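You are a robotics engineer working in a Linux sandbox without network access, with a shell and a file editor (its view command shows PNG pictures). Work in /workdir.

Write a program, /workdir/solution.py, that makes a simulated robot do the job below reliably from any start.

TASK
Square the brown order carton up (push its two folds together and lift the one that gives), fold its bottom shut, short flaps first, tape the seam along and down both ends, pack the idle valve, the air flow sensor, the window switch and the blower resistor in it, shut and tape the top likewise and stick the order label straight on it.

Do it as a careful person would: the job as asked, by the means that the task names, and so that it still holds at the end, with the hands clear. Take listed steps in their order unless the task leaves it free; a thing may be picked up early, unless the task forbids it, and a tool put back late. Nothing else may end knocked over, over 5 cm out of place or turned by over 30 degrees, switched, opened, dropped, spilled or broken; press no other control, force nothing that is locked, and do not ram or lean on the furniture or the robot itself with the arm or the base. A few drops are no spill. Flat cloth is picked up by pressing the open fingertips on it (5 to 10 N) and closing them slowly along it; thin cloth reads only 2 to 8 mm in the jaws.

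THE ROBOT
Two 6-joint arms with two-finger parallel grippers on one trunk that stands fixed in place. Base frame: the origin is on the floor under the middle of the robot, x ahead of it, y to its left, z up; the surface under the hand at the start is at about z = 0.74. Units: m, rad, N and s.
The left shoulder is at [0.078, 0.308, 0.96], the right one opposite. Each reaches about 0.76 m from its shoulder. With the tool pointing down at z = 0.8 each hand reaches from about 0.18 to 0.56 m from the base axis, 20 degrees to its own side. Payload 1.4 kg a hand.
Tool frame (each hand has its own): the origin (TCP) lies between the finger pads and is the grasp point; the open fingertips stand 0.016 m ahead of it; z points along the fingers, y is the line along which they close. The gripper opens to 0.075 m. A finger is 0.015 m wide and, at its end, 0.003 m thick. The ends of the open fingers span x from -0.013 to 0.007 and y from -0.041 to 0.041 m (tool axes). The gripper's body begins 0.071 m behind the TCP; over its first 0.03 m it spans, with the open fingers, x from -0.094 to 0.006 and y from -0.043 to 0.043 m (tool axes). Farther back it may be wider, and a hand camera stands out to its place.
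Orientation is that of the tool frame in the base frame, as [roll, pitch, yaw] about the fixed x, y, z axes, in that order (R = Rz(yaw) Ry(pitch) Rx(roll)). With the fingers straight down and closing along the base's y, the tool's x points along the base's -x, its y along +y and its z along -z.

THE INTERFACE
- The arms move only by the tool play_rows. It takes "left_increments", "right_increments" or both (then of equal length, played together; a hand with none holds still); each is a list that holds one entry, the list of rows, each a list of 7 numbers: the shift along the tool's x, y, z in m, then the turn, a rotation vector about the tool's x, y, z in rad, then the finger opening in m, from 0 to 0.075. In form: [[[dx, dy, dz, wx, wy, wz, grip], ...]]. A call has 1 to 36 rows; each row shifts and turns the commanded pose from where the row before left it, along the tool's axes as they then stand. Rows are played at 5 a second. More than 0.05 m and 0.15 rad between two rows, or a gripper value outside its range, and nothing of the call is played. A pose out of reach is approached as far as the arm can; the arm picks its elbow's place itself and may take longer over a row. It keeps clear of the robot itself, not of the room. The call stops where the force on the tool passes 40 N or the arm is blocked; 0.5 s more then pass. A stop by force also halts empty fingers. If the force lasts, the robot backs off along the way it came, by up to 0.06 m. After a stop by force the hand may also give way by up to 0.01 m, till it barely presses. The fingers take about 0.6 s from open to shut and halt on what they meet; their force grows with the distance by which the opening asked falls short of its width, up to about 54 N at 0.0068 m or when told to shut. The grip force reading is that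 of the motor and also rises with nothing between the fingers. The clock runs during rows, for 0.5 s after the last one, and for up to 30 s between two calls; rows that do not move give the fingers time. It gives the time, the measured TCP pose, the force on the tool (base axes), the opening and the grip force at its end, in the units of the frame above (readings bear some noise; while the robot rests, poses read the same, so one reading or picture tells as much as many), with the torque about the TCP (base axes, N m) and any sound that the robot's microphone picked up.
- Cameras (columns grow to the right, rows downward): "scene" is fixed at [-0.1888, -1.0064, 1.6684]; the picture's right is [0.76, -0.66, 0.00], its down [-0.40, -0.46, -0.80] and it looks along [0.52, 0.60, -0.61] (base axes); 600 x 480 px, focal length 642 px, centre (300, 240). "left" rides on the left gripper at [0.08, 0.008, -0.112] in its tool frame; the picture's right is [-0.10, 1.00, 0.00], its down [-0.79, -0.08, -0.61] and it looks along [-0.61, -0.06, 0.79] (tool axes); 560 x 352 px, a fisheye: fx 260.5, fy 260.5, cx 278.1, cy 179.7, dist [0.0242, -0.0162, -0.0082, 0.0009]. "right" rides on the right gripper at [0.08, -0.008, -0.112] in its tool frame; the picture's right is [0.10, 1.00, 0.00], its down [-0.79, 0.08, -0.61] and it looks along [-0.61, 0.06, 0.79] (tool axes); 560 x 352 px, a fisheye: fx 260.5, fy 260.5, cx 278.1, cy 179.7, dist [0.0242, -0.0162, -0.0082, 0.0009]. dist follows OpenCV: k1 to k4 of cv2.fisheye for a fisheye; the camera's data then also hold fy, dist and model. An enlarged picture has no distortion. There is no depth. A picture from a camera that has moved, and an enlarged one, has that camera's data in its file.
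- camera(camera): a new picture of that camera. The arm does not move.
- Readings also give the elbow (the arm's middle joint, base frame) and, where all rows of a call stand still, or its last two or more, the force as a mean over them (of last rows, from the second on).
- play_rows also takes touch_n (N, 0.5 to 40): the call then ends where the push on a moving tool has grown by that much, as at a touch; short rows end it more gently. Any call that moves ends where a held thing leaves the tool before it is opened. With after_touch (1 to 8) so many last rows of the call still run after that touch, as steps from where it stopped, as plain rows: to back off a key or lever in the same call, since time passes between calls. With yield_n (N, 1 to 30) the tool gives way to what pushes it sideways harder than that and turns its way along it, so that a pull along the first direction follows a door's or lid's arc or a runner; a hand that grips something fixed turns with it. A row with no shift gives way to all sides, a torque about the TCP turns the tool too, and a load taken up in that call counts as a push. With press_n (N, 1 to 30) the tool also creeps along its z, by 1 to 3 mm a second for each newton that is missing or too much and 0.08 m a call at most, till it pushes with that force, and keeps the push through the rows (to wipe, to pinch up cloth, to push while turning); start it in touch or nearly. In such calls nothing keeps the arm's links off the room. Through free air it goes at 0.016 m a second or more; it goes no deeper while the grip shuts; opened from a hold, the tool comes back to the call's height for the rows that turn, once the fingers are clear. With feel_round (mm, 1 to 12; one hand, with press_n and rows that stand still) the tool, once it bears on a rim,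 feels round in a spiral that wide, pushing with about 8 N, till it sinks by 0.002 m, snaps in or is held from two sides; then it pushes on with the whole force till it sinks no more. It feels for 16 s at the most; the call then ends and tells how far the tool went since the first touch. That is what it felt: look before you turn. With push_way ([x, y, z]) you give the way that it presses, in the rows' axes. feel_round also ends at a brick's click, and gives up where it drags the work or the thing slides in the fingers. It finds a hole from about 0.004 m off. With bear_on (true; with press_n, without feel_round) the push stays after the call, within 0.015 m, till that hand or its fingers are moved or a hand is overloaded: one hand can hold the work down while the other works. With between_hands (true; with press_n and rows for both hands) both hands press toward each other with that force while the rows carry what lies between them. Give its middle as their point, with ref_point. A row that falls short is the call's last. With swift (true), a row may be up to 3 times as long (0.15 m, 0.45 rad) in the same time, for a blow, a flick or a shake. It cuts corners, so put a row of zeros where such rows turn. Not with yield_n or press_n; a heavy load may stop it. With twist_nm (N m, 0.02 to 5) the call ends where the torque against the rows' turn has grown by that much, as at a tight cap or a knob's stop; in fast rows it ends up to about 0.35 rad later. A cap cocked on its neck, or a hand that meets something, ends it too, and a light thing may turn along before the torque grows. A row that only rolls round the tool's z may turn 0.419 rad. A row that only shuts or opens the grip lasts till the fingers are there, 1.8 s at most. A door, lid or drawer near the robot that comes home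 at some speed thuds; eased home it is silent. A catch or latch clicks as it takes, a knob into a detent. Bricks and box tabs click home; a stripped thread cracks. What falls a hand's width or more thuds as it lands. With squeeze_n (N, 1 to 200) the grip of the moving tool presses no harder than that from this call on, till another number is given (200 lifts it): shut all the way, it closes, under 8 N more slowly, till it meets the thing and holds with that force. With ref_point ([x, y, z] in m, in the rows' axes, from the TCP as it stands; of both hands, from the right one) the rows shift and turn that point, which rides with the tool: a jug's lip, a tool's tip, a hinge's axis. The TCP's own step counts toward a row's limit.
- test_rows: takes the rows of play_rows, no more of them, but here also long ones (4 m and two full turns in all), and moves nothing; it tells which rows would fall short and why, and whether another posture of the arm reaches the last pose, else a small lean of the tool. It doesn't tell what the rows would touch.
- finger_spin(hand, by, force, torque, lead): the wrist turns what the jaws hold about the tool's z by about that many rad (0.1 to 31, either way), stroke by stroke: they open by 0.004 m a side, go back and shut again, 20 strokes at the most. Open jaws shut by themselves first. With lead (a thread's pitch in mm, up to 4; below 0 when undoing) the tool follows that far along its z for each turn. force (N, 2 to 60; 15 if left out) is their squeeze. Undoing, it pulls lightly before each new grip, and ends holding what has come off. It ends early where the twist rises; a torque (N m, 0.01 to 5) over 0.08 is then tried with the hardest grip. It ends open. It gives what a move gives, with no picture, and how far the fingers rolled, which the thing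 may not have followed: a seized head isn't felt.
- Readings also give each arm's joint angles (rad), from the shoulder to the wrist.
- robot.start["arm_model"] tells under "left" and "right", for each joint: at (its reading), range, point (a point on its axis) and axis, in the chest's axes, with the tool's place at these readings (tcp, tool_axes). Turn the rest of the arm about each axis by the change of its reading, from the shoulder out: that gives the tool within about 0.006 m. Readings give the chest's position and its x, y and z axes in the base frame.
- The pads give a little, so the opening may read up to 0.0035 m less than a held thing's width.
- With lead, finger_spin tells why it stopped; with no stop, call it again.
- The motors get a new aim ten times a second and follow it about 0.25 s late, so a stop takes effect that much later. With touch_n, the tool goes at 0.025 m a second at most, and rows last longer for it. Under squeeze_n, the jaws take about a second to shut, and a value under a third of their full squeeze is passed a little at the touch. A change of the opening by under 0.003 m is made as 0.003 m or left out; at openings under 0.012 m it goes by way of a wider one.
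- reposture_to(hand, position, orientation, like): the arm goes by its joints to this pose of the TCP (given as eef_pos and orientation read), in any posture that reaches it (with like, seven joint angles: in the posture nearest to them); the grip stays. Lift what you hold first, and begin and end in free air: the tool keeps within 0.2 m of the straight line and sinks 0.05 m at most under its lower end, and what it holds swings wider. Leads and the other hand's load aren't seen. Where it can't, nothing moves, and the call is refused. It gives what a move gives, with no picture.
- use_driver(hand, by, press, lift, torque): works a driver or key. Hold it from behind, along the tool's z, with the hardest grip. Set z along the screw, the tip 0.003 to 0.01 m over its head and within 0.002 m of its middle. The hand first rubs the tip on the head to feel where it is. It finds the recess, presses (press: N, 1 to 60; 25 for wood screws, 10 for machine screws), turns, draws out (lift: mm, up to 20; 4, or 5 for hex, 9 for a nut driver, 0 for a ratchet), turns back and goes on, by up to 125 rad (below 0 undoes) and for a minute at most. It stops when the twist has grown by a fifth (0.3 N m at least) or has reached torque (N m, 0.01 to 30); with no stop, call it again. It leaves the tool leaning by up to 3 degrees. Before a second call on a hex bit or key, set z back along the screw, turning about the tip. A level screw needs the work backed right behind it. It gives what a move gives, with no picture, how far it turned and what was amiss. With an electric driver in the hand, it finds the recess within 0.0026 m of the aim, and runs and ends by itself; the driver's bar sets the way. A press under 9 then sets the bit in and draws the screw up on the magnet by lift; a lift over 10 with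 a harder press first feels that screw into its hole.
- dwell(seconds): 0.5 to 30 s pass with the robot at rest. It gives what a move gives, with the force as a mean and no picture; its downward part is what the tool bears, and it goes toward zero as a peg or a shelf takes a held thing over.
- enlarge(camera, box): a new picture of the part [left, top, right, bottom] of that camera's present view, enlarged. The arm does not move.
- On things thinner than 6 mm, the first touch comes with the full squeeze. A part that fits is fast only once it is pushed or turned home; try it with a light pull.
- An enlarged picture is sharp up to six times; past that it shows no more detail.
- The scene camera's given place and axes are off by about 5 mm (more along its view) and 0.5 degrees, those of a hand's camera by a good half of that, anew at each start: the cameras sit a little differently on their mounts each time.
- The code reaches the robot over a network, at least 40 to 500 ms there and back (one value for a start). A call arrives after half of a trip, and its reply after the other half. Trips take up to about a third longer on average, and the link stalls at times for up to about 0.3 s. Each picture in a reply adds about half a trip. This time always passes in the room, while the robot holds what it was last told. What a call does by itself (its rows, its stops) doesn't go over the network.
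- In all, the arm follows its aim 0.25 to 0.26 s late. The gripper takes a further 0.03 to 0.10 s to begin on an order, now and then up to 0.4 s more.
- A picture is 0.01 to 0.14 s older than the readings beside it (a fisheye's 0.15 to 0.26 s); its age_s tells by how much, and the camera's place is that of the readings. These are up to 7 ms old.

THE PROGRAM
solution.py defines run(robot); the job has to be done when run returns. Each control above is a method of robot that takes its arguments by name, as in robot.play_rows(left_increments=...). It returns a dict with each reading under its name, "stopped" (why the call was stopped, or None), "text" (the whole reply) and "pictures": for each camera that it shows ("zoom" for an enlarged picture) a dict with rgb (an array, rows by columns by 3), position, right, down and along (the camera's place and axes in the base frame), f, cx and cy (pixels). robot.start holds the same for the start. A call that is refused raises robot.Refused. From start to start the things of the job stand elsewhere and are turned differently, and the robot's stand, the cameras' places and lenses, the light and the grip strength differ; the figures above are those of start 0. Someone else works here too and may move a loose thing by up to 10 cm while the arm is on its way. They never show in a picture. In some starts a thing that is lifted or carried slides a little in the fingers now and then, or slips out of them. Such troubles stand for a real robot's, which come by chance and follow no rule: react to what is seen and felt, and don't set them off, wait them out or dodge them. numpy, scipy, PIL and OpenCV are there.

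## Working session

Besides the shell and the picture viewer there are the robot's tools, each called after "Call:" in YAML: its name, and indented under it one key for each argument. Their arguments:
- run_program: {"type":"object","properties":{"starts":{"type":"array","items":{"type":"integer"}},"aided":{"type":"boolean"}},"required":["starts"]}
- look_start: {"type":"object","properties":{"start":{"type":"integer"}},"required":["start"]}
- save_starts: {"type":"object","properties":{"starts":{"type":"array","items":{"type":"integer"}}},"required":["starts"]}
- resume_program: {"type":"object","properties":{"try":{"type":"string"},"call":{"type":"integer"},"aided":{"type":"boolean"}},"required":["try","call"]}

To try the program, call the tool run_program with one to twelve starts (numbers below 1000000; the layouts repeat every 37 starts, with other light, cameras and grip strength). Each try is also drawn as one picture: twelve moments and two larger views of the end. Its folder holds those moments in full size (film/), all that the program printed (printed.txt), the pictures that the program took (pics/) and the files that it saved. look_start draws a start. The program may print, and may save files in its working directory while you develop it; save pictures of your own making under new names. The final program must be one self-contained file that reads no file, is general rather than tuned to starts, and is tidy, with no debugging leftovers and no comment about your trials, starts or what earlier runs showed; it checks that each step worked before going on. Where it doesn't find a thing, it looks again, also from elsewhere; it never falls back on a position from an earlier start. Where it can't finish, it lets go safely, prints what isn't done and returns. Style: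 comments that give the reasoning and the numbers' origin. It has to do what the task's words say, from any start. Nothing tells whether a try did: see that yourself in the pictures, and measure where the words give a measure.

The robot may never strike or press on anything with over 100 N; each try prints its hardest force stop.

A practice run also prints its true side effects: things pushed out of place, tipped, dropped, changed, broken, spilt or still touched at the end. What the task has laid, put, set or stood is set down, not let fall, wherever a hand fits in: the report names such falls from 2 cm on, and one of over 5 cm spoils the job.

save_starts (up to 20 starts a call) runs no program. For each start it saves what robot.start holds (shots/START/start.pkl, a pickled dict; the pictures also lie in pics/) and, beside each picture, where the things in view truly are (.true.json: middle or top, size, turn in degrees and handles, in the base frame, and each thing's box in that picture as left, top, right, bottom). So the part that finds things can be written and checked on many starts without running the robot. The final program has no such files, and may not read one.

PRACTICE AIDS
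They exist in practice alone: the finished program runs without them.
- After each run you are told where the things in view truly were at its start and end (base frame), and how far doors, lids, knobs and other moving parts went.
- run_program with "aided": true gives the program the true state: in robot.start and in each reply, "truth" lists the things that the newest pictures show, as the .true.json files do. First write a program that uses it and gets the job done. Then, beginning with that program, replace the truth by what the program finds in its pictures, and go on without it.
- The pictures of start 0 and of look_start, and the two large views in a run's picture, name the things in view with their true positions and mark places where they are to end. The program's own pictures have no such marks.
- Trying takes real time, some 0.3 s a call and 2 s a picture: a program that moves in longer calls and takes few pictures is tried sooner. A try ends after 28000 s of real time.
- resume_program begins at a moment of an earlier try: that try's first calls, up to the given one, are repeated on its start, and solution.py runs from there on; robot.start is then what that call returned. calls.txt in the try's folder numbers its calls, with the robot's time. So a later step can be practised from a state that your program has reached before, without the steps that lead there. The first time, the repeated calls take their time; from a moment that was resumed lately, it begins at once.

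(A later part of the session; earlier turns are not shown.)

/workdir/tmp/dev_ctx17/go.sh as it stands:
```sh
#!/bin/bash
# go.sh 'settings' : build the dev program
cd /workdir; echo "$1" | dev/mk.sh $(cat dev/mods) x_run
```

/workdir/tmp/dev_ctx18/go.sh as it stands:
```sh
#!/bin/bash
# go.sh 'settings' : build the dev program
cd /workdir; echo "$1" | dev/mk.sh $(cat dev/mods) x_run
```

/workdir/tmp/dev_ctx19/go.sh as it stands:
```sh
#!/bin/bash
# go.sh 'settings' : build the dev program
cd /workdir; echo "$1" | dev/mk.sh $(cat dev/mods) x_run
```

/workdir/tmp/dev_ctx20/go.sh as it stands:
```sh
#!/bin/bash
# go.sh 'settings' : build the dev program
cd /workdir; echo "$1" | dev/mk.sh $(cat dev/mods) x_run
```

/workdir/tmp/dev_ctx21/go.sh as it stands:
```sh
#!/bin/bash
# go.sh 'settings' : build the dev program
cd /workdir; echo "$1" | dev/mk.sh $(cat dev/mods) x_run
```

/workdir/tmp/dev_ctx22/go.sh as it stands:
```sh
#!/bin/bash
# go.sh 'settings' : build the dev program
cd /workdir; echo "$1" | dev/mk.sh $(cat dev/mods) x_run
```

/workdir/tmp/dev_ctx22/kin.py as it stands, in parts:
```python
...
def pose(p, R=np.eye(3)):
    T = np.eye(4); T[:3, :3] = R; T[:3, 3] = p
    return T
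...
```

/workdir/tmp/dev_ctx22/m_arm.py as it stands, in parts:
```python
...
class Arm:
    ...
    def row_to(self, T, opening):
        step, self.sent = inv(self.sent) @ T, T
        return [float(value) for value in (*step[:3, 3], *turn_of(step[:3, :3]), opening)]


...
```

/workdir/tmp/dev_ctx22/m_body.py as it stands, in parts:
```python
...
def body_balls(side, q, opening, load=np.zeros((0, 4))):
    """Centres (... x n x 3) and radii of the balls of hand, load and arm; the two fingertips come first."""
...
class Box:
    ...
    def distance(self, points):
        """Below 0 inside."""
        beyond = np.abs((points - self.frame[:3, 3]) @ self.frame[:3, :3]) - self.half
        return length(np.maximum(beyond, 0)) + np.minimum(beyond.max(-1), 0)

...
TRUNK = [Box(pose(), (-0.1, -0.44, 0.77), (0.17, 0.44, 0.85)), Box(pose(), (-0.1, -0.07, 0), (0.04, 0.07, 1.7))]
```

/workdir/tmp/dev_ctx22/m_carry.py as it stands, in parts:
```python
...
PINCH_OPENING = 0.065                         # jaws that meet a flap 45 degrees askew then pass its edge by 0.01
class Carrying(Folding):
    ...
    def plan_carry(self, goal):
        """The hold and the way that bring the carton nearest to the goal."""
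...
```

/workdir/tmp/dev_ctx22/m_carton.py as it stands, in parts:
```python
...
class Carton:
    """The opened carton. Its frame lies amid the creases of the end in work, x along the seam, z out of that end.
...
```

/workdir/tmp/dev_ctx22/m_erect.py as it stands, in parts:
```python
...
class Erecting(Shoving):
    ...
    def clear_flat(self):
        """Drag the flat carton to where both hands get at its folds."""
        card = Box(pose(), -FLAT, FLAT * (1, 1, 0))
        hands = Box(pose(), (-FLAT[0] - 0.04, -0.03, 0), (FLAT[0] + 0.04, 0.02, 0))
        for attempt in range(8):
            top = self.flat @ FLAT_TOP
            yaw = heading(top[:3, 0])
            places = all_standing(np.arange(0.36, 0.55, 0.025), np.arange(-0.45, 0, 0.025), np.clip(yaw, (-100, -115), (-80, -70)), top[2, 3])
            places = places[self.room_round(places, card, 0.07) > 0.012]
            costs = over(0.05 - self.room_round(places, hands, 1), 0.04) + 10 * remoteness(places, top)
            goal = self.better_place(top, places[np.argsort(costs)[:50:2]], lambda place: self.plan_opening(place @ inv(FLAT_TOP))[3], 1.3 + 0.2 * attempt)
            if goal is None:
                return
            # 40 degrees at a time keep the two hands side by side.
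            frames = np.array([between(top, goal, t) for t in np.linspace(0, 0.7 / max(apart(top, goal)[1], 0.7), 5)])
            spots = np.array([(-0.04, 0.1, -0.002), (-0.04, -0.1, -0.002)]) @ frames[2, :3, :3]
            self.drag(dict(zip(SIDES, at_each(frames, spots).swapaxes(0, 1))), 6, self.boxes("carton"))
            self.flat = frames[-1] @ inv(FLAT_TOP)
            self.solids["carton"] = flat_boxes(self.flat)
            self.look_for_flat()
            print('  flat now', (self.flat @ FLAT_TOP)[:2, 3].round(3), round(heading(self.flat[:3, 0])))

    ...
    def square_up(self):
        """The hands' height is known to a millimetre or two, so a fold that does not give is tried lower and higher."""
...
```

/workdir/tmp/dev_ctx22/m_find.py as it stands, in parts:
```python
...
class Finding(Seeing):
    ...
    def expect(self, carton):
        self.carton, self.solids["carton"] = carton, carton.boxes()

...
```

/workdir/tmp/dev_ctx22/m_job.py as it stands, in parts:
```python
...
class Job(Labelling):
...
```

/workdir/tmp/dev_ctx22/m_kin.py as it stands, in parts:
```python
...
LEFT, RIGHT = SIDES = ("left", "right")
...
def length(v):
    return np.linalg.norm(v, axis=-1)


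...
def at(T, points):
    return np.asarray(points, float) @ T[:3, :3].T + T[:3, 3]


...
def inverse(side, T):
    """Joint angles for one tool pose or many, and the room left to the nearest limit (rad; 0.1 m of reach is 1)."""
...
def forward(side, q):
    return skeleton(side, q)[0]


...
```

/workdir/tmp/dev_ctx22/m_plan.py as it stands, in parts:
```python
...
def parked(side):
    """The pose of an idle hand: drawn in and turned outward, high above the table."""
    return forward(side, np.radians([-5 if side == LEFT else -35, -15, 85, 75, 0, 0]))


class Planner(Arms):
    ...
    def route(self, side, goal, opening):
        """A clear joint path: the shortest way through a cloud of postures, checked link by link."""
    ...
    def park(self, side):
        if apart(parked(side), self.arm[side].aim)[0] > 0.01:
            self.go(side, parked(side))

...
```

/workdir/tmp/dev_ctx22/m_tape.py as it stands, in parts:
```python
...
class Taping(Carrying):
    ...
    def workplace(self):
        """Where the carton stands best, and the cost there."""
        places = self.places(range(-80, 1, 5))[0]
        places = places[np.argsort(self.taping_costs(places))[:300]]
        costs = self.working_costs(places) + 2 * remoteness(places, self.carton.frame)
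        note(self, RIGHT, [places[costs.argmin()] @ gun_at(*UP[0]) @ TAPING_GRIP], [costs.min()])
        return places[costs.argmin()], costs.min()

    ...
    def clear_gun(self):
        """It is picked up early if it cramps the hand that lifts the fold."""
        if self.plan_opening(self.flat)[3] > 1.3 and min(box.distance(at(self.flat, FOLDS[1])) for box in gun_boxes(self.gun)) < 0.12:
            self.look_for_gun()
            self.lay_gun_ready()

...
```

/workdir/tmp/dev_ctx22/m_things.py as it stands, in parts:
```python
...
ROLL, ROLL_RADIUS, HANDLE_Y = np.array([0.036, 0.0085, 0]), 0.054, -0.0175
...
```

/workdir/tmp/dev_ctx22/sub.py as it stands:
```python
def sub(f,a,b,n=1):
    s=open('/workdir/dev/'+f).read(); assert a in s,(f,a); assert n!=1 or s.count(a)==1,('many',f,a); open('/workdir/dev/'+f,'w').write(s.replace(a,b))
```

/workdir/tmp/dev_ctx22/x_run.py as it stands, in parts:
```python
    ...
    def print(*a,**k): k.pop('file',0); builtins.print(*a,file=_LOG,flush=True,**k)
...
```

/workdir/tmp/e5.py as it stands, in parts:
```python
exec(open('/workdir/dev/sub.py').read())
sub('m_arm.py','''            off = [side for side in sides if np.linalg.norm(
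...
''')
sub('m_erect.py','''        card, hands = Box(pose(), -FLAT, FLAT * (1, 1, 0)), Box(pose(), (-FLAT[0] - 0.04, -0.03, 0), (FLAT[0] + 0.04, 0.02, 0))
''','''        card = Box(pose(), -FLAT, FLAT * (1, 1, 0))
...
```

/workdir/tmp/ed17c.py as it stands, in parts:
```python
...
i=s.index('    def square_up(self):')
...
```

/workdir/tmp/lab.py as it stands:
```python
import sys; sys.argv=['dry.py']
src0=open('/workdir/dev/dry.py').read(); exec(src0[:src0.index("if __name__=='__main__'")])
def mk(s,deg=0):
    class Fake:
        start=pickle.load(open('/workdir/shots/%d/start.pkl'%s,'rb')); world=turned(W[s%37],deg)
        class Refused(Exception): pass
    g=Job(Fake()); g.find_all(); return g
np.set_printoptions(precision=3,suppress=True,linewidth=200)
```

```bash
cd /workdir; cp dev/m_erect.py tmp/m_erect.bak; python3 - <<'E'
exec(open('/workdir/dev/sub.py').read())
sub('m_erect.py',"np.arange(0.36, 0.55, 0.025), np.arange(-0.45, 0, 0.025), np.clip(yaw, (-100, -115), (-80, -70))","np.arange(0.36, 0.57, 0.025), np.arange(-0.45, 0.15, 0.025), np.clip(yaw, (-100, -115, -115), (-80, -70, -60))")
E
dev/go.sh 'LAST=13' >/dev/null; ROT=45 timeout 300 python3 dev/dry.py 29 -p -v | cut -c1-1500 | head -50; cp tmp/m_erect.bak dev/m_erect.py
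cat > tmp/t2.py <<'E'
exec(open('tmp/lab.py').read())
g=mk(29,45)
for x in (-0.052,-0.085,-0.12,-0.14):
    p=at(g.gun,(x,HANDLE_Y,0)); print(x,p,length(p-(0.078,-0.308,0.96)))
E
python3 tmp/t2.py
```

```text
29: [found], [s2], DRAG2:6, dragL 0.0, dragR 0.1, open_cR 0.3, open_cL 0.3, [s3], workplR 24.9, workplR 24.9, workplR 24.9, carry_L 3.1, workplR 24.8, carry_L 0.4, workplR 24.5, [s4], workplR 24.5, strokeL 0.1, strokeL 3.6, squeezR 13.4, workplR 24.5, [short0], strokeR 0.0, strokeR 0.4, [s5], workplR 24.5, lay_guR 375.7, shift_R 289.8, MISSED(right arm cannot reach in tape_seam>lay_gun_ready>shift_gun>take_gun), workplR 24.5, lay_guR 375.7, shift_R 289.8, MISSED(right arm cannot reach in tape_seam>lay_gun_ready>shift_gun>take_gun), workplR 24.5, lay_guR 375.7, shift_R 289.8, MISSED(right arm cannot reach in tape_seam>lay_gun_ready>shift_gun>take_gun), workplR 24.5, lay_guR 375.7, shift_R 289.8, MISSED(right arm cannot reach in tape_seam>lay_gun_ready>shift_gun>take_gun), workplR 24.5, lay_guR 375.7, shift_R 289.8, MISSED(right arm cannot reach in tape_seam>lay_gun_ready>shift_gun>take_gun), workplR 24.5, lay_guR 375.7, shift_R 289.8, MISSED(right arm cannot reach in tape_seam>lay_gun_ready>shift_gun>take_gun), workplR 24.5, lay_guR 375.7, shift_R 289.8, MISSED(right arm cannot reach in tape_seam>lay_gun_ready>shift_gun>take_gun) => FAILED the right arm cannot reach in persist>tape_seam>lay_gun_ready>shift_gun>take_gun>go (sim 582 cpu 41)
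== 0 finding the things [0] t=0
== 1 making room [0] t=42
== 2 squaring the carton up [0] t=42
  cost here 667.9 best 0.8
  flat now [0.56 0.1 ] -70
  cost here 0.3 best 0.3
gap 0.012238376629521293 0.012238376629521293
== 3 standing it up [0] t=161
  work cost inf
  work cost 32.2
  work cost 24.5
== 4 folding the bottom [0] t=213
  work cost 24.5
  work cost 24.5
== 5 taping the bottom [0] t=346
  work cost 28.4
  draw in: 289.8 to 9.6, reach 2469.4 [-0.1  0.   0. ]
  draw in: 289.8 to 9.6, reach 2469.4 [-0.1  0.   0. ]
  draw in: 289.8 to 9.6, reach 2469.4 [-0.1  0.   0. ]
  362 s: the right arm cannot reach
MISSED the right arm cannot reach
  work cost 28.4
  draw in: 289.8 to 9.6, reach 2469.4 [-0.1  0.   0. ]
  draw in: 289.8 to 9.6, reach 2469.4 [-0.1  0.   0. ]
  draw in: 289.8 to 9.6, reach 2469.4 [-0.1  0.   0. ]
  395 s: the right arm cannot reach
MISSED the right arm cannot reach
  work cost 28.4
  draw in: 289.8 to 9.6, reach 2469.4 [-0.1  0.   0. ]
  draw in: 289.8 to 9.6, reach 2469.4 [-0.1  0.   0. ]
  draw in: 289.8 to 9.6, reach 2469.4 [-0.1  0.   0. ]
  433 s: the right arm cannot reach
MISSED the right arm cannot reach
  work cost 28.4
  draw in: 289.8 to 9.6, reach 2469.4 [-0.1  0.   0. ]
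  draw in: 289.8 to 9.6, reach 2469.4 [-0.1  0.   0. ]
  draw in: 289.8 to 9.6, reach 2469.4 [-0.1  0.   0. ]
  470 s: the right arm cannot reach
MISSED the right arm cannot reach
  work cost 28.4
  draw in: 289.8 to 9.6, reach 2469.4 [-0.1  0.   0. ]
  draw in: 289.8 to 9.6, reach 2469.4 [-0.1  0.   0. ]
  draw in: 289.8 to 9.6, reach 2469.4 [-0.1  0.   0. ]
  508 s: the right arm cannot reach
MISSED the right arm cannot reach
  work cost 28.4
  draw in: 289.8 to 9.6, reach 2469.4 [-0.1  0.   0. ]
  draw in: 289.8 to 9.6, reach 2469.4 [-0.1  0.   0. ]
  draw in: 289.8 to 9.6, reach 2469.4 [-0.1  0.   0. ]
-0.052 [ 0.874 -0.13   0.76 ] 0.8401155347018558
-0.085 [ 0.847 -0.148  0.76 ] 0.8103176262574435
-0.12 [ 0.818 -0.167  0.76 ] 0.7789959089078276
-0.14 [ 0.801 -0.179  0.76 ] 0.761241679790559
```

```bash
cd /workdir; cmp dev/m_erect.py tmp/dev_ctx22/m_erect.py; dev/go.sh 'LAST=13' >/dev/null; ls runs/116_start187/film; grep -n "def why" -A10 dev/*.py | cut -c1-260; cat > tmp/t2.py <<'E'
exec(open('tmp/lab.py').read())
g=mk(2)
with contextlib.redirect_stdout(io.StringIO()): g.clear_gun(); g.square_up()
base=g.carton
for dx,dy,dyaw in ((0,0,0),(-0.015,0,0),(0,-0.015,0),(0.015,0,0),(0,0.015,0),(-0.01,-0.01,-2)):
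    g.expect(Carton(pose((dx,dy,0))@base.frame,base.height,base.shear))
    goal=g.workplace()[0]
    cost, side, meet, grip, straight, frames = g.plan_carry(goal)
    before=pose(0.04*g.carton.frame[:3,2])@meet
    q,room=inverse(side,before); c,r=body_balls(side,q,PINCH_OPENING)
    print(g.carton.frame[:3,3],round(cost,1),side,before[:3,3],before[:3,2],np.degrees(q).round(),[(int((b.distance(c)-r).argmin()),round(1000*(b.distance(c)-r).min()),c[(b.distance(c)-r).argmin()]) for b in TRUNK],len(c))
    for s in SIDES: g.arm[s].q=inverse(s,parked(s))[0]
    path=np.array(g.route(side,q,PINCH_OPENING)); c,r=body_balls(side,path,PINCH_OPENING)
    print('   ',len(path),[np.round(1000*(b.distance(c)-r).min(1)[-12:]).astype(int) for b in TRUNK])
E
python3 tmp/t2.py; sed -n '/^8[0-9] \|^9[0-9] \|^10[0-9] \|^11[0-9] /p' runs/116_start187/calls.txt | tr '\n' ';'
```

```text
00_0s.png
01_26s.png
02_47s.png
03_79s.png
04_99s.png
05_128s.png
06_153s.png
07_220s.png
08_267s.png
09_332s.png
10_400s.png
11_483s.png
dev/x_fold.py:6:def why(g,side,way,boxes,opening=None):
dev/x_fold.py-7-    out=[]
dev/x_fold.py-8-    for k,T in enumerate(way):
dev/x_fold.py-9-        q,room=inverse(side,T); c,r=body_balls(side,q,g.arm[side].grip if opening is None else opening,g.arm[side].load)
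dev/x_fold.py-10-        bx=boxes[k] if isinstance(boxes[0],list) else boxes
dev/x_fold.py-11-        D=np.array([b.distance(c)-r for b in bx]+[g.gaps(side,q,[],opening)[1]])[:,2:]; i,j=np.unravel_index(D.argmin(),D.shape)
dev/x_fold.py-12-        out.append('room %.2f box%d ball%d %.0f'%(room,i,j+2,1000*D.min()))
dev/x_fold.py-13-    say(' | '.join(out))
dev/x_fold.py-14-def note(g,side,way,costs): show(side,way,0,sys._getframe(1).f_code.co_name+' '+side+str(np.round(costs,2)))
dev/x_fold.py-15-TRACE=True
dev/x_fold.py-16-def trace(g,side,tag,short=0):
[ 0.316 -0.235  0.827] 1.6 left [ 0.21  -0.228  0.915] [ 0.367 -0.914 -0.171] [-82.  35. 121. -56.  14.  59.] [(9, 23, array([ 0.162, -0.184,  0.889])), (31, 9, array([0.091, 0.077, 1.201]))] 36
    25 [array([62, 62, 62, 62, 62, 62, 62, 62, 62, 44, 23, 23]), array([99, 87, 74, 61, 47, 33, 19, 19, 16, 13,  9,  9])]
[ 0.301 -0.235  0.827] 1.9 left [ 0.196 -0.228  0.916] [ 0.313 -0.918 -0.242] [-82.  30. 121. -47.  10.  44.] [(18, 29, array([ 0.213, -0.079,  0.888])), (30, 10, array([0.092, 0.073, 1.175]))] 36
    32 [array([62, 62, 62, 62, 62, 60, 54, 49, 44, 37, 29, 29]), array([47, 43, 39, 37, 34, 29, 25, 22, 19, 14, 10, 10])]
[ 0.316 -0.25   0.827] 1.6 left [ 0.21  -0.243  0.915] [ 0.367 -0.914 -0.171] [-82.  37. 117. -54.  14.  59.] [(9, 23, array([ 0.162, -0.199,  0.889])), (26, 9, array([0.084, 0.123, 1.171]))] 36
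    27 [array([62, 62, 62, 62, 62, 62, 62, 46, 27, 27, 23, 23]), array([74, 61, 47, 33, 18, 18, 15, 15, 12, 12,  9,  9])]
[ 0.331 -0.235  0.827] 1.2 left [ 0.225 -0.228  0.915] [ 0.367 -0.914 -0.171] [-80.  35. 121. -56.  12.  59.] [(9, 24, array([ 0.177, -0.184,  0.889])), (31, 18, array([0.099, 0.077, 1.2  ]))] 36
    32 [array([62, 62, 62, 62, 62, 61, 56, 47, 39, 31, 24, 24]), array([50, 48, 46, 41, 37, 35, 32, 28, 25, 21, 18, 18])]
[ 0.316 -0.22   0.827] 1.4 left [ 0.21  -0.213  0.915] [ 0.367 -0.914 -0.171] [-82.  33. 125. -58.  13.  59.] [(9, 23, array([ 0.162, -0.169,  0.889])), (31, 11, array([0.091, 0.084, 1.204]))] 36
    26 [array([62, 62, 62, 62, 62, 62, 62, 62, 54, 39, 23, 23]), array([88, 75, 62, 48, 34, 20, 20, 18, 16, 13, 11, 11])]
[ 0.306 -0.245  0.827] 1.7 left [ 0.201 -0.238  0.916] [ 0.313 -0.918 -0.242] [-81.  32. 118. -45.  10.  44.] [(18, 33, array([ 0.218, -0.089,  0.888])), (30, 13, array([0.095, 0.067, 1.172]))] 36
    32 [array([62, 62, 62, 62, 62, 62, 56, 51, 45, 41, 33, 33]), array([48, 44, 41, 39, 34, 30, 27, 25, 20, 16, 13, 13])]
80 178.9 s dwell;81 182.6 s play_rows;82 184.9 s play_rows;83 186.1 s dwell;84 186.2 s camera;85 186.4 s camera;86 197.2 s play_rows;87 204.6 s play_rows;88 205.4 s reposture_to;89 206.4 s reposture_to;90 207.8 s play_rows;91 209.6 s play_rows;92 211.1 s play_rows;93 212.9 s play_rows;94 218.1 s play_rows;95 219.9 s play_rows;96 222.5 s play_rows;97 223.6 s dwell;98 223.7 s camera;99 235.7 s play_rows;100 236.6 s reposture_to;101 237.4 s reposture_to;102 238.8 s play_rows;103 240.4 s play_rows;104 241.8 s play_rows;105 243.7 s play_rows;106 249.1 s play_rows;107 250.9 s play_rows;108 253.3 s play_rows;109 254.4 s dwell;110 254.5 s camera;111 266.7 s play_rows;112 267.5 s reposture_to;113 268.4 s reposture_to;114 269.8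 s play_rows;115 271.4 s play_rows;116 272.8 s play_rows;117 274.6 s play_rows;118 280.0 s play_rows;119 281.7 s play_rows;
```

View /workdir/runs/116_start187/film.png

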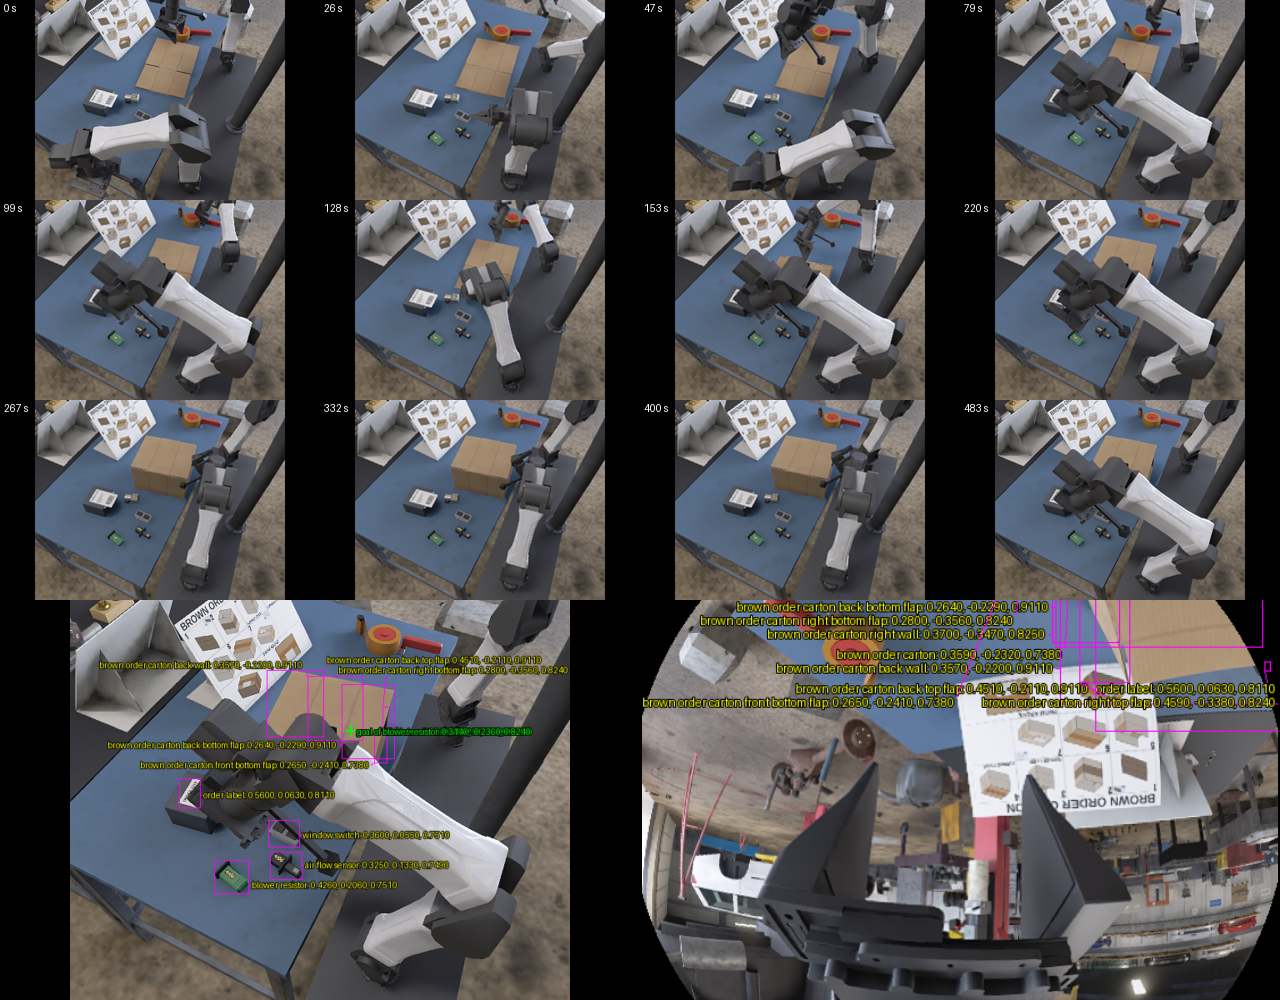

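```bash
cd /workdir; cat > tmp/set2.txt <<'E'
LIMIT=400
def run(robot):
    g=Job(robot); P=builtins.print
    for s in SIDES: g.arm[s].grip=0.065; g.park(s)
    def probe(side,a,b,full=0):
        arm=g.arm[side]; a,b=np.radians(a),np.radians(b); sent=arm.sent
        path=list(np.linspace(arm.q,a,7)[1:])+list(np.linspace(a,b,31)[1:])
        rows=[arm.row_to(forward(side,q),0.065) for q in path]; arm.sent=sent
        r=robot.test_rows(**{side+'_increments':[rows]}); t=r['text']
        m=re.search(r'rows? (\d+)',t); k=int(m[1])-1 if m else 35
        c,rad=body_balls(side,path[k],0.065)
        P(side,k+1,np.degrees(path[k]).round(),[(int((x.distance(c)-rad).argmin()),round(1000*(x.distance(c)-rad).min()),c[(x.distance(c)-rad).argmin()].round(3).tolist()) for x in TRUNK],t[:330 if full else 130].replace('\n',' '))
    probe(LEFT,[-70,35,121,-56,14,59],[-92,35,121,-56,14,59],1)
    probe(LEFT,[-70,30,121,-47,10,44],[-92,30,121,-47,10,44])
    probe(LEFT,[-70,35,90,-35,14,59],[-100,35,90,-35,14,59])
    probe(LEFT,[-70,35,90,-35,50,59],[-100,35,90,-35,50,59])
    probe(LEFT,[-70,55,60,-25,50,59],[-100,55,60,-25,50,59])
    probe(LEFT,[-70,10,100,0,50,59],[-100,10,100,0,50,59])
    probe(LEFT,[-76,25,121,-56,-10,59],[-76,47,121,-56,-10,59])
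    probe(LEFT,[-76,25,121,-56,-10,0],[-76,47,121,-56,-10,0])
    probe(LEFT,[-76,25,121,-56,-10,90],[-76,47,121,-56,-10,90])
    probe(LEFT,[-76,25,121,-56,-10,-59],[-76,47,121,-56,-10,-59])
    probe(LEFT,[-45,50,121,-70,0,90],[-75,50,121,-70,0,90])
    probe(LEFT,[-40,30,90,60,0,0],[-78,30,90,60,0,0])
    probe(LEFT,[-40,40,90,50,0,0],[-78,40,90,50,0,0])
E
dev/go.sh "$(cat tmp/set2.txt)"
```

```text
(no output)
```

Call:
run_program:
  starts: [187]
  aided: true

```text
start 187: the program ran to its end; ended at 7 s after 15 calls; force stops 0; side effects: none; picture: runs/121_start187/film.png
truly, at the start (base frame, m): brown order carton middle [0.357, -0.234, 0.738], turned -85.0 degrees; idle valve middle [0.457, -0.018, 0.754], turned 14.0 degrees; brown order carton inside top [0.313, -0.238, 0.824], turned -85.0 degrees; air flow sensor middle [0.325, 0.133, 0.749], turned 167.0 degrees; window switch middle [0.36, 0.055, 0.751], turned -8.0 degrees; blower resistor middle [0.426, 0.206, 0.751], turned 163.0 degrees; order label middle [0.56, 0.063, 0.811], turned -86.0 degrees; brown order carton left bottom flap middle [0.265, -0.207, 0.745], turned to 0.0 degrees (shut 90.0, open 0.0); brown order carton left wall middle [0.354, -0.199, 0.745], turned to 2.0 degrees (shut 90.0, open 0.0); brown order carton front bottom flap middle [0.264, -0.242, 0.738], turned to 0.0 degrees (shut 90.0, open 0.0); brown order carton left top flap middle [0.444, -0.192, 0.745], turned to 0.0 degrees (shut 90.0, open 0.0); brown order carton front top flap middle [0.451, -0.226, 0.738], turned to 0.0 degrees (shut 90.0, open 0.0); brown order carton back bottom flap middle [0.278, -0.412, 0.747], turned to 0.0 degrees (shut 90.0, open 0.0); brown order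 carton back wall middle [0.372, -0.404, 0.747], turned to 178.0 degrees (shut 90.0, open 0.0); brown order carton back top flap middle [0.465, -0.396, 0.747], turned to 0.0 degrees (shut 90.0, open 0.0); red tape gun middle [0.353, -0.604, 0.765], turned 15.0 degrees
truly, at the end (base frame, m): brown order carton middle [0.357, -0.234, 0.738], turned -85.0 degrees; idle valve middle [0.457, -0.018, 0.754], turned 14.0 degrees; air flow sensor middle [0.325, 0.133, 0.749], turned 167.0 degrees; window switch middle [0.36, 0.055, 0.751], turned -8.0 degrees; blower resistor middle [0.426, 0.206, 0.751], turned 163.0 degrees; order label middle [0.56, 0.063, 0.811], turned -86.0 degrees; brown order carton back bottom flap middle [0.278, -0.412, 0.747], turned to 0.0 degrees (shut 90.0, open 0.0); brown order carton back wall middle [0.372, -0.404, 0.747], turned to 178.0 degrees (shut 90.0, open 0.0); red tape gun middle [0.353, -0.604, 0.765], turned 15.0 degrees; brown order carton back top flap middle [0.465, -0.396, 0.747], turned to 0.0 degrees (shut 90.0, open 0.0)
truly, parts that move: brown order carton left bottom flap turns from 90 (shut) to 0 (open) degrees: 0 at the start, 0 to 0 on the way, 0 at the end; brown order carton left wall turns from 90 (shut) to 0 (open) degrees: 2 at the start, 2 to 2 on the way, 2 at the end; brown order carton front bottom flap turns from 90 (shut) to 0 (open) degrees: 0 at the start, 0 to 0 on the way, 0 at the end; brown order carton left top flap turns from 90 (shut) to 0 (open) degrees: 0 at the start, 0 to 0 on the way, 0 at the end; brown order carton front top flap turns from 90 (shut) to 0 (open) degrees: 0 at the start, 0 to 0 on the way, 0 at the end; brown order carton back bottom flap turns from 90 (shut) to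 0 (open) degrees: 0 at the start, 0 to 0 on the way, 0 at the end; brown order carton back wall turns from 90 (shut) to 0 (open) degrees: 178 at the start, 178 to 178 on the way, 178 at the end; brown order carton back top flap turns from 90 (shut) to 0 (open) degrees: 0 at the start, 0 to 0 on the way, 0 at the end
left 19 [-83.  35.  90. -35.  14.  59.] [(32, 62, [0.062, 0.28, 0.96]), (30, 8, [0.09, 0.056, 1.197])] left hand would fall short: row 19, 20, 21, 22, 23, 24, 25, 26, 27, 28, 29, 30, 31, 32, 33, 34, 35, 36 (row 19: the arm would meet
left 27 [-91.  35.  90. -35.  50.  59.] [(32, 62, [0.06, 0.28, 0.96]), (27, -28, [0.054, -0.066, 1.113])] left hand would fall short: row 27, 28, 29, 30, 31, 32, 33, 34, 35, 36 (row 27: the arm would meet the other arm; short by 0.01 m 
left 22 [-86.  55.  60. -25.  50.  59.] [(32, 62, [0.061, 0.28, 0.96]), (26, -24, [0.076, 0.064, 1.111])] left hand would fall short: row 22, 23, 24, 25, 26, 27, 28, 29, 30, 31, 32, 33, 34, 35, 36 (row 22: the arm would meet the other a
left 32 [-96.  10. 100.   0.  50.  59.] [(32, 62, [0.058, 0.28, 0.96]), (25, -61, [0.027, -0.015, 1.193])] left hand would fall short: row 32, 33, 34, 35, 36 (row 32: the arm would meet the robot's body; short by 0.005 m and 0.017 rad; n
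left 24 [-76.  38. 121. -56. -10.  59.] [(9, -4, [0.168, -0.184, 0.862]), (26, 23, [0.104, 0.122, 1.167])] left hand would fall short: row 24, 25, 26, 27, 28, 29, 30, 31, 32, 33, 34, 35, 36 (row 24: the arm would meet the robot's body; s
left 11 [-76.  29. 121. -56. -10.   0.] [(18, -7, [0.157, -0.117, 0.871]), (30, 33, [0.114, 0.083, 1.18])] left hand would fall short: row 11, 12, 13, 14, 15, 16, 17, 18, 19, 20, 21, 22, 23, 24, 25, 26, 27, 28, 29, 30, 31, 32, 33, 34, 35
left 25 [-76.  39. 121. -56. -10.  90.] [(11, 0, [0.16, -0.186, 0.868]), (26, 22, [0.105, 0.12, 1.165])] left hand would fall short: row 25, 26, 27, 28, 29, 30, 31, 32, 33, 34, 35, 36 (row 25: the arm would meet the robot's body; short
left 15 [-76.  32. 121. -56. -10. -59.] [(18, 38, [0.044, -0.127, 0.916]), (18, 30, [0.044, -0.127, 0.916])] left hand would fall short: row 15, 16, 17, 18, 19, 20, 21, 22, 23, 24, 25, 26, 27, 28, 29, 30, 31, 32, 33, 34, 35, 36 (row 15: th
left 28 [-67.  50. 121. -70.   0.  90.] [(25, 1, [0.185, 0.006, 0.897]), (26, 50, [0.147, 0.095, 1.13])] left hand would fall short: row 28, 29, 30, 31, 32, 33, 34, 35, 36 (row 28: the arm would meet the robot's body; short by 0.009 m 
left 36 [-78.  30.  90.  60.   0.   0.] [(0, 12, [0.165, -0.036, 0.868]), (30, 25, [0.107, 0.08, 1.216])] every row is in reach
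left 27 [-67.  40.  90.  50.   0.   0.] [(5, -6, [0.174, -0.059, 0.836]), (26, 51, [0.135, 0.126, 1.162])] left hand would fall short: row 27, 28, 29, 30, 31, 32, 33, 34, 35, 36 (row 27: the arm would meet the robot's body; short by 0.00
```

```bash
cd /workdir; head -3 runs/121_start187/printed.txt
```

```text
left 33 [-90.  35. 121. -56.  14.  59.] [(18, 18, [0.181, -0.099, 0.895]), (25, -27, [0.061, -0.026, 0.977])] left hand would fall short: row 33, 34, 35, 36 (row 33: the arm would meet the robot's body; short by 0.008 m and 0.017 rad; no clear posture reaches the last pose from here)
left 33 [-90.  30. 121. -47.  10.  44.] [(18, 9, [0.159, -0.096, 0.887]), (25, -27, [0.061, -0.023, 1.003])] left hand would fall short: row 33, 34, 35, 36 (row 33: the arm would meet the robot's body; short by 0.004 m and 0.0 rad; no clea
left 19 [-83.  35.  90. -35.  14.  59.] [(32, 62, [0.062, 0.28, 0.96]), (30, 8, [0.09, 0.056, 1.197])] left hand would fall short: row 19, 20, 21, 22, 23, 24, 25, 26, 27, 28, 29, 30, 31, 32, 33, 34, 35, 36 (row 19: the arm would meet
```

```bash
cd /workdir; python3 - <<'E'
import cv2,numpy as np
ims=[cv2.imread('runs/116_start187/film/'+n) for n in ('08_267s.png','09_332s.png')]
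print(ims[0].shape)
cv2.imwrite('tmp/b187.png',np.hstack([cv2.resize(i[20:380,230:570],None,fx=2.3,fy=2.3,interpolation=cv2.INTER_CUBIC) for i in ims]))
E
awk '$2>326 && $2<336' runs/116_start187/calls.txt
```

```text
(400, 640, 3)
135 328.3 s play_rows
136 329.1 s reposture_to
137 329.9 s reposture_to
138 330.9 s play_rows
139 331.7 s reposture_to
140 332.5 s reposture_to
141 334.1 s play_rows
142 335.6 s play_rows
```

View /workdir/tmp/b187.png

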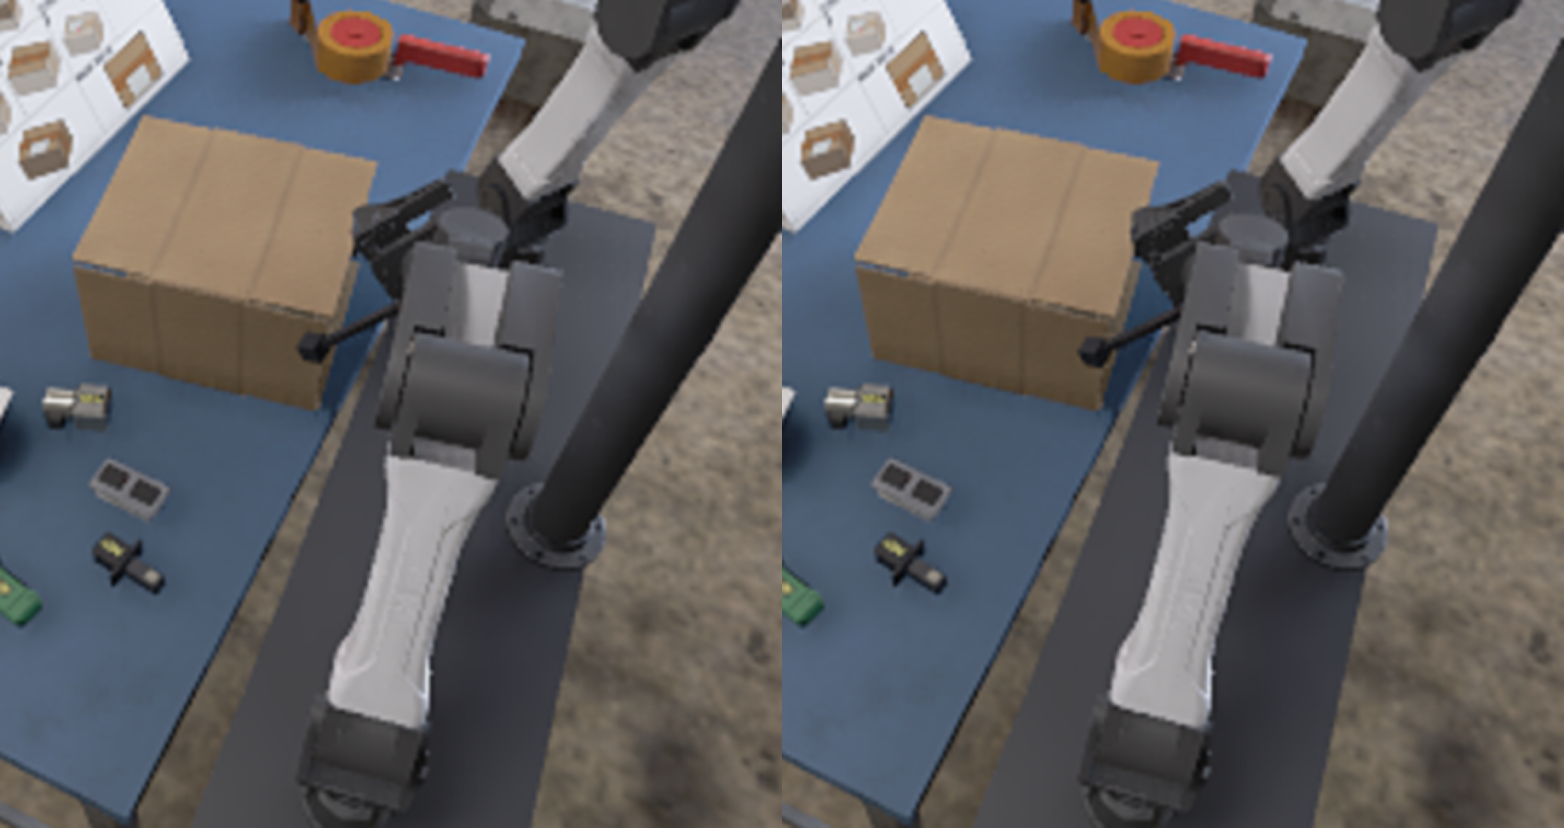

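```bash
cd /workdir; grep -n "def likest" -A8 dev/m_find.py; grep -n "def look(" -A22 dev/m_eyes.py; grep -n "def look_at" -A32 dev/m_*.py | cut -d- -f2- | cut -c1-200; grep -n "class Missed" -B4 -A3 dev/m_kin.py; grep -n "TRUNK" dev/m_*.py | cut -c1-170
```

```text
32:def likest(found, sides, name):
33-    """The patch that is most like a rectangle with these sides."""
34-    misfits = [length(rectangle(cells)[1] / sides - 1) for cells in found]
35-    if min(misfits, default=1) > 0.45:
36-        raise Failed("the %s is not in sight" % name)
37-    return found[np.argmin(misfits)]
38-
39-
40-def within(outline, points):
67:    def look(self, side):
68-        arm = self.arm[side]
69-        if self.moving:                       # the arm follows late, and a picture is up to 0.26 s old
70-            self.wait(0.5)
71-        view = View(side, self.call("camera", camera=side)["pictures"][side])
72-        view.joints, view.frame = arm.joints, arm.tool @ inv(arm.reading) @ view.frame @ arm.mount
73-        for body in self.arm.values():
74-            centres, radii = body_balls(body.side, body.joints, body.gap, body.load)
75-            view.hide(centres, radii)
76-        return view
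77-
78-    def survey(self):
79-        """Pictures of the whole table, which also calibrate the arms."""
80-        views = []
81-        for arm in self.arm.values():
82-            arm.grip = 0
83-        for postures in TOUR:
84-            rows = 3 + int(max(np.abs((q - self.arm[side].q) * SWEEP).max() for side, q in zip(SIDES, postures)) / 0.03)
85-            self.play({side: [*np.linspace(self.arm[side].q, q, rows), q, q] for side, q in zip(SIDES, postures)})
86-            views += [self.look(side) for side in SIDES]
87-        for arm, errors in zip(self.arm.values(), calibrate(views)):
88-            arm.offset, arm.mount = errors[:6], pose(errors[6:9], turn_by(errors[9:]))
89-            arm.q = arm.q + arm.offset
dev/m_eyes.py:117:    def look_at(self, side, *where):
118-        self.face(side, *where)
119-        return self.look(side)
23-class Failed(Exception):
24-    """A step did not work and could not be put right."""
25-
26-
27:class Missed(Failed):
28-    """A thing was not where it had been seen, has left the jaws or is in the way. Worth another try."""
29-
30-
dev/m_body.py:72:TRUNK = [Box(pose(), (-0.1, -0.44, 0.77), (0.17, 0.44, 0.85)), Box(pose(), (-0.1, -0.07, 0), (0.04, 0.07, 1.7))]
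dev/m_erect.py:57:        room = min(TRUNK[0].distance(rising).min() - 0.015, *(box.distance(wall).min() for box in boxes))
dev/m_find.py:201:        known = self.boxes("trunk", "parts") + TRUNK[:1] + ([hull(self.carton.height).placed(self.carton.frame)] if self.carton else [])
dev/m_plan.py:64:        self.solids = {"trunk": TRUNK}
```

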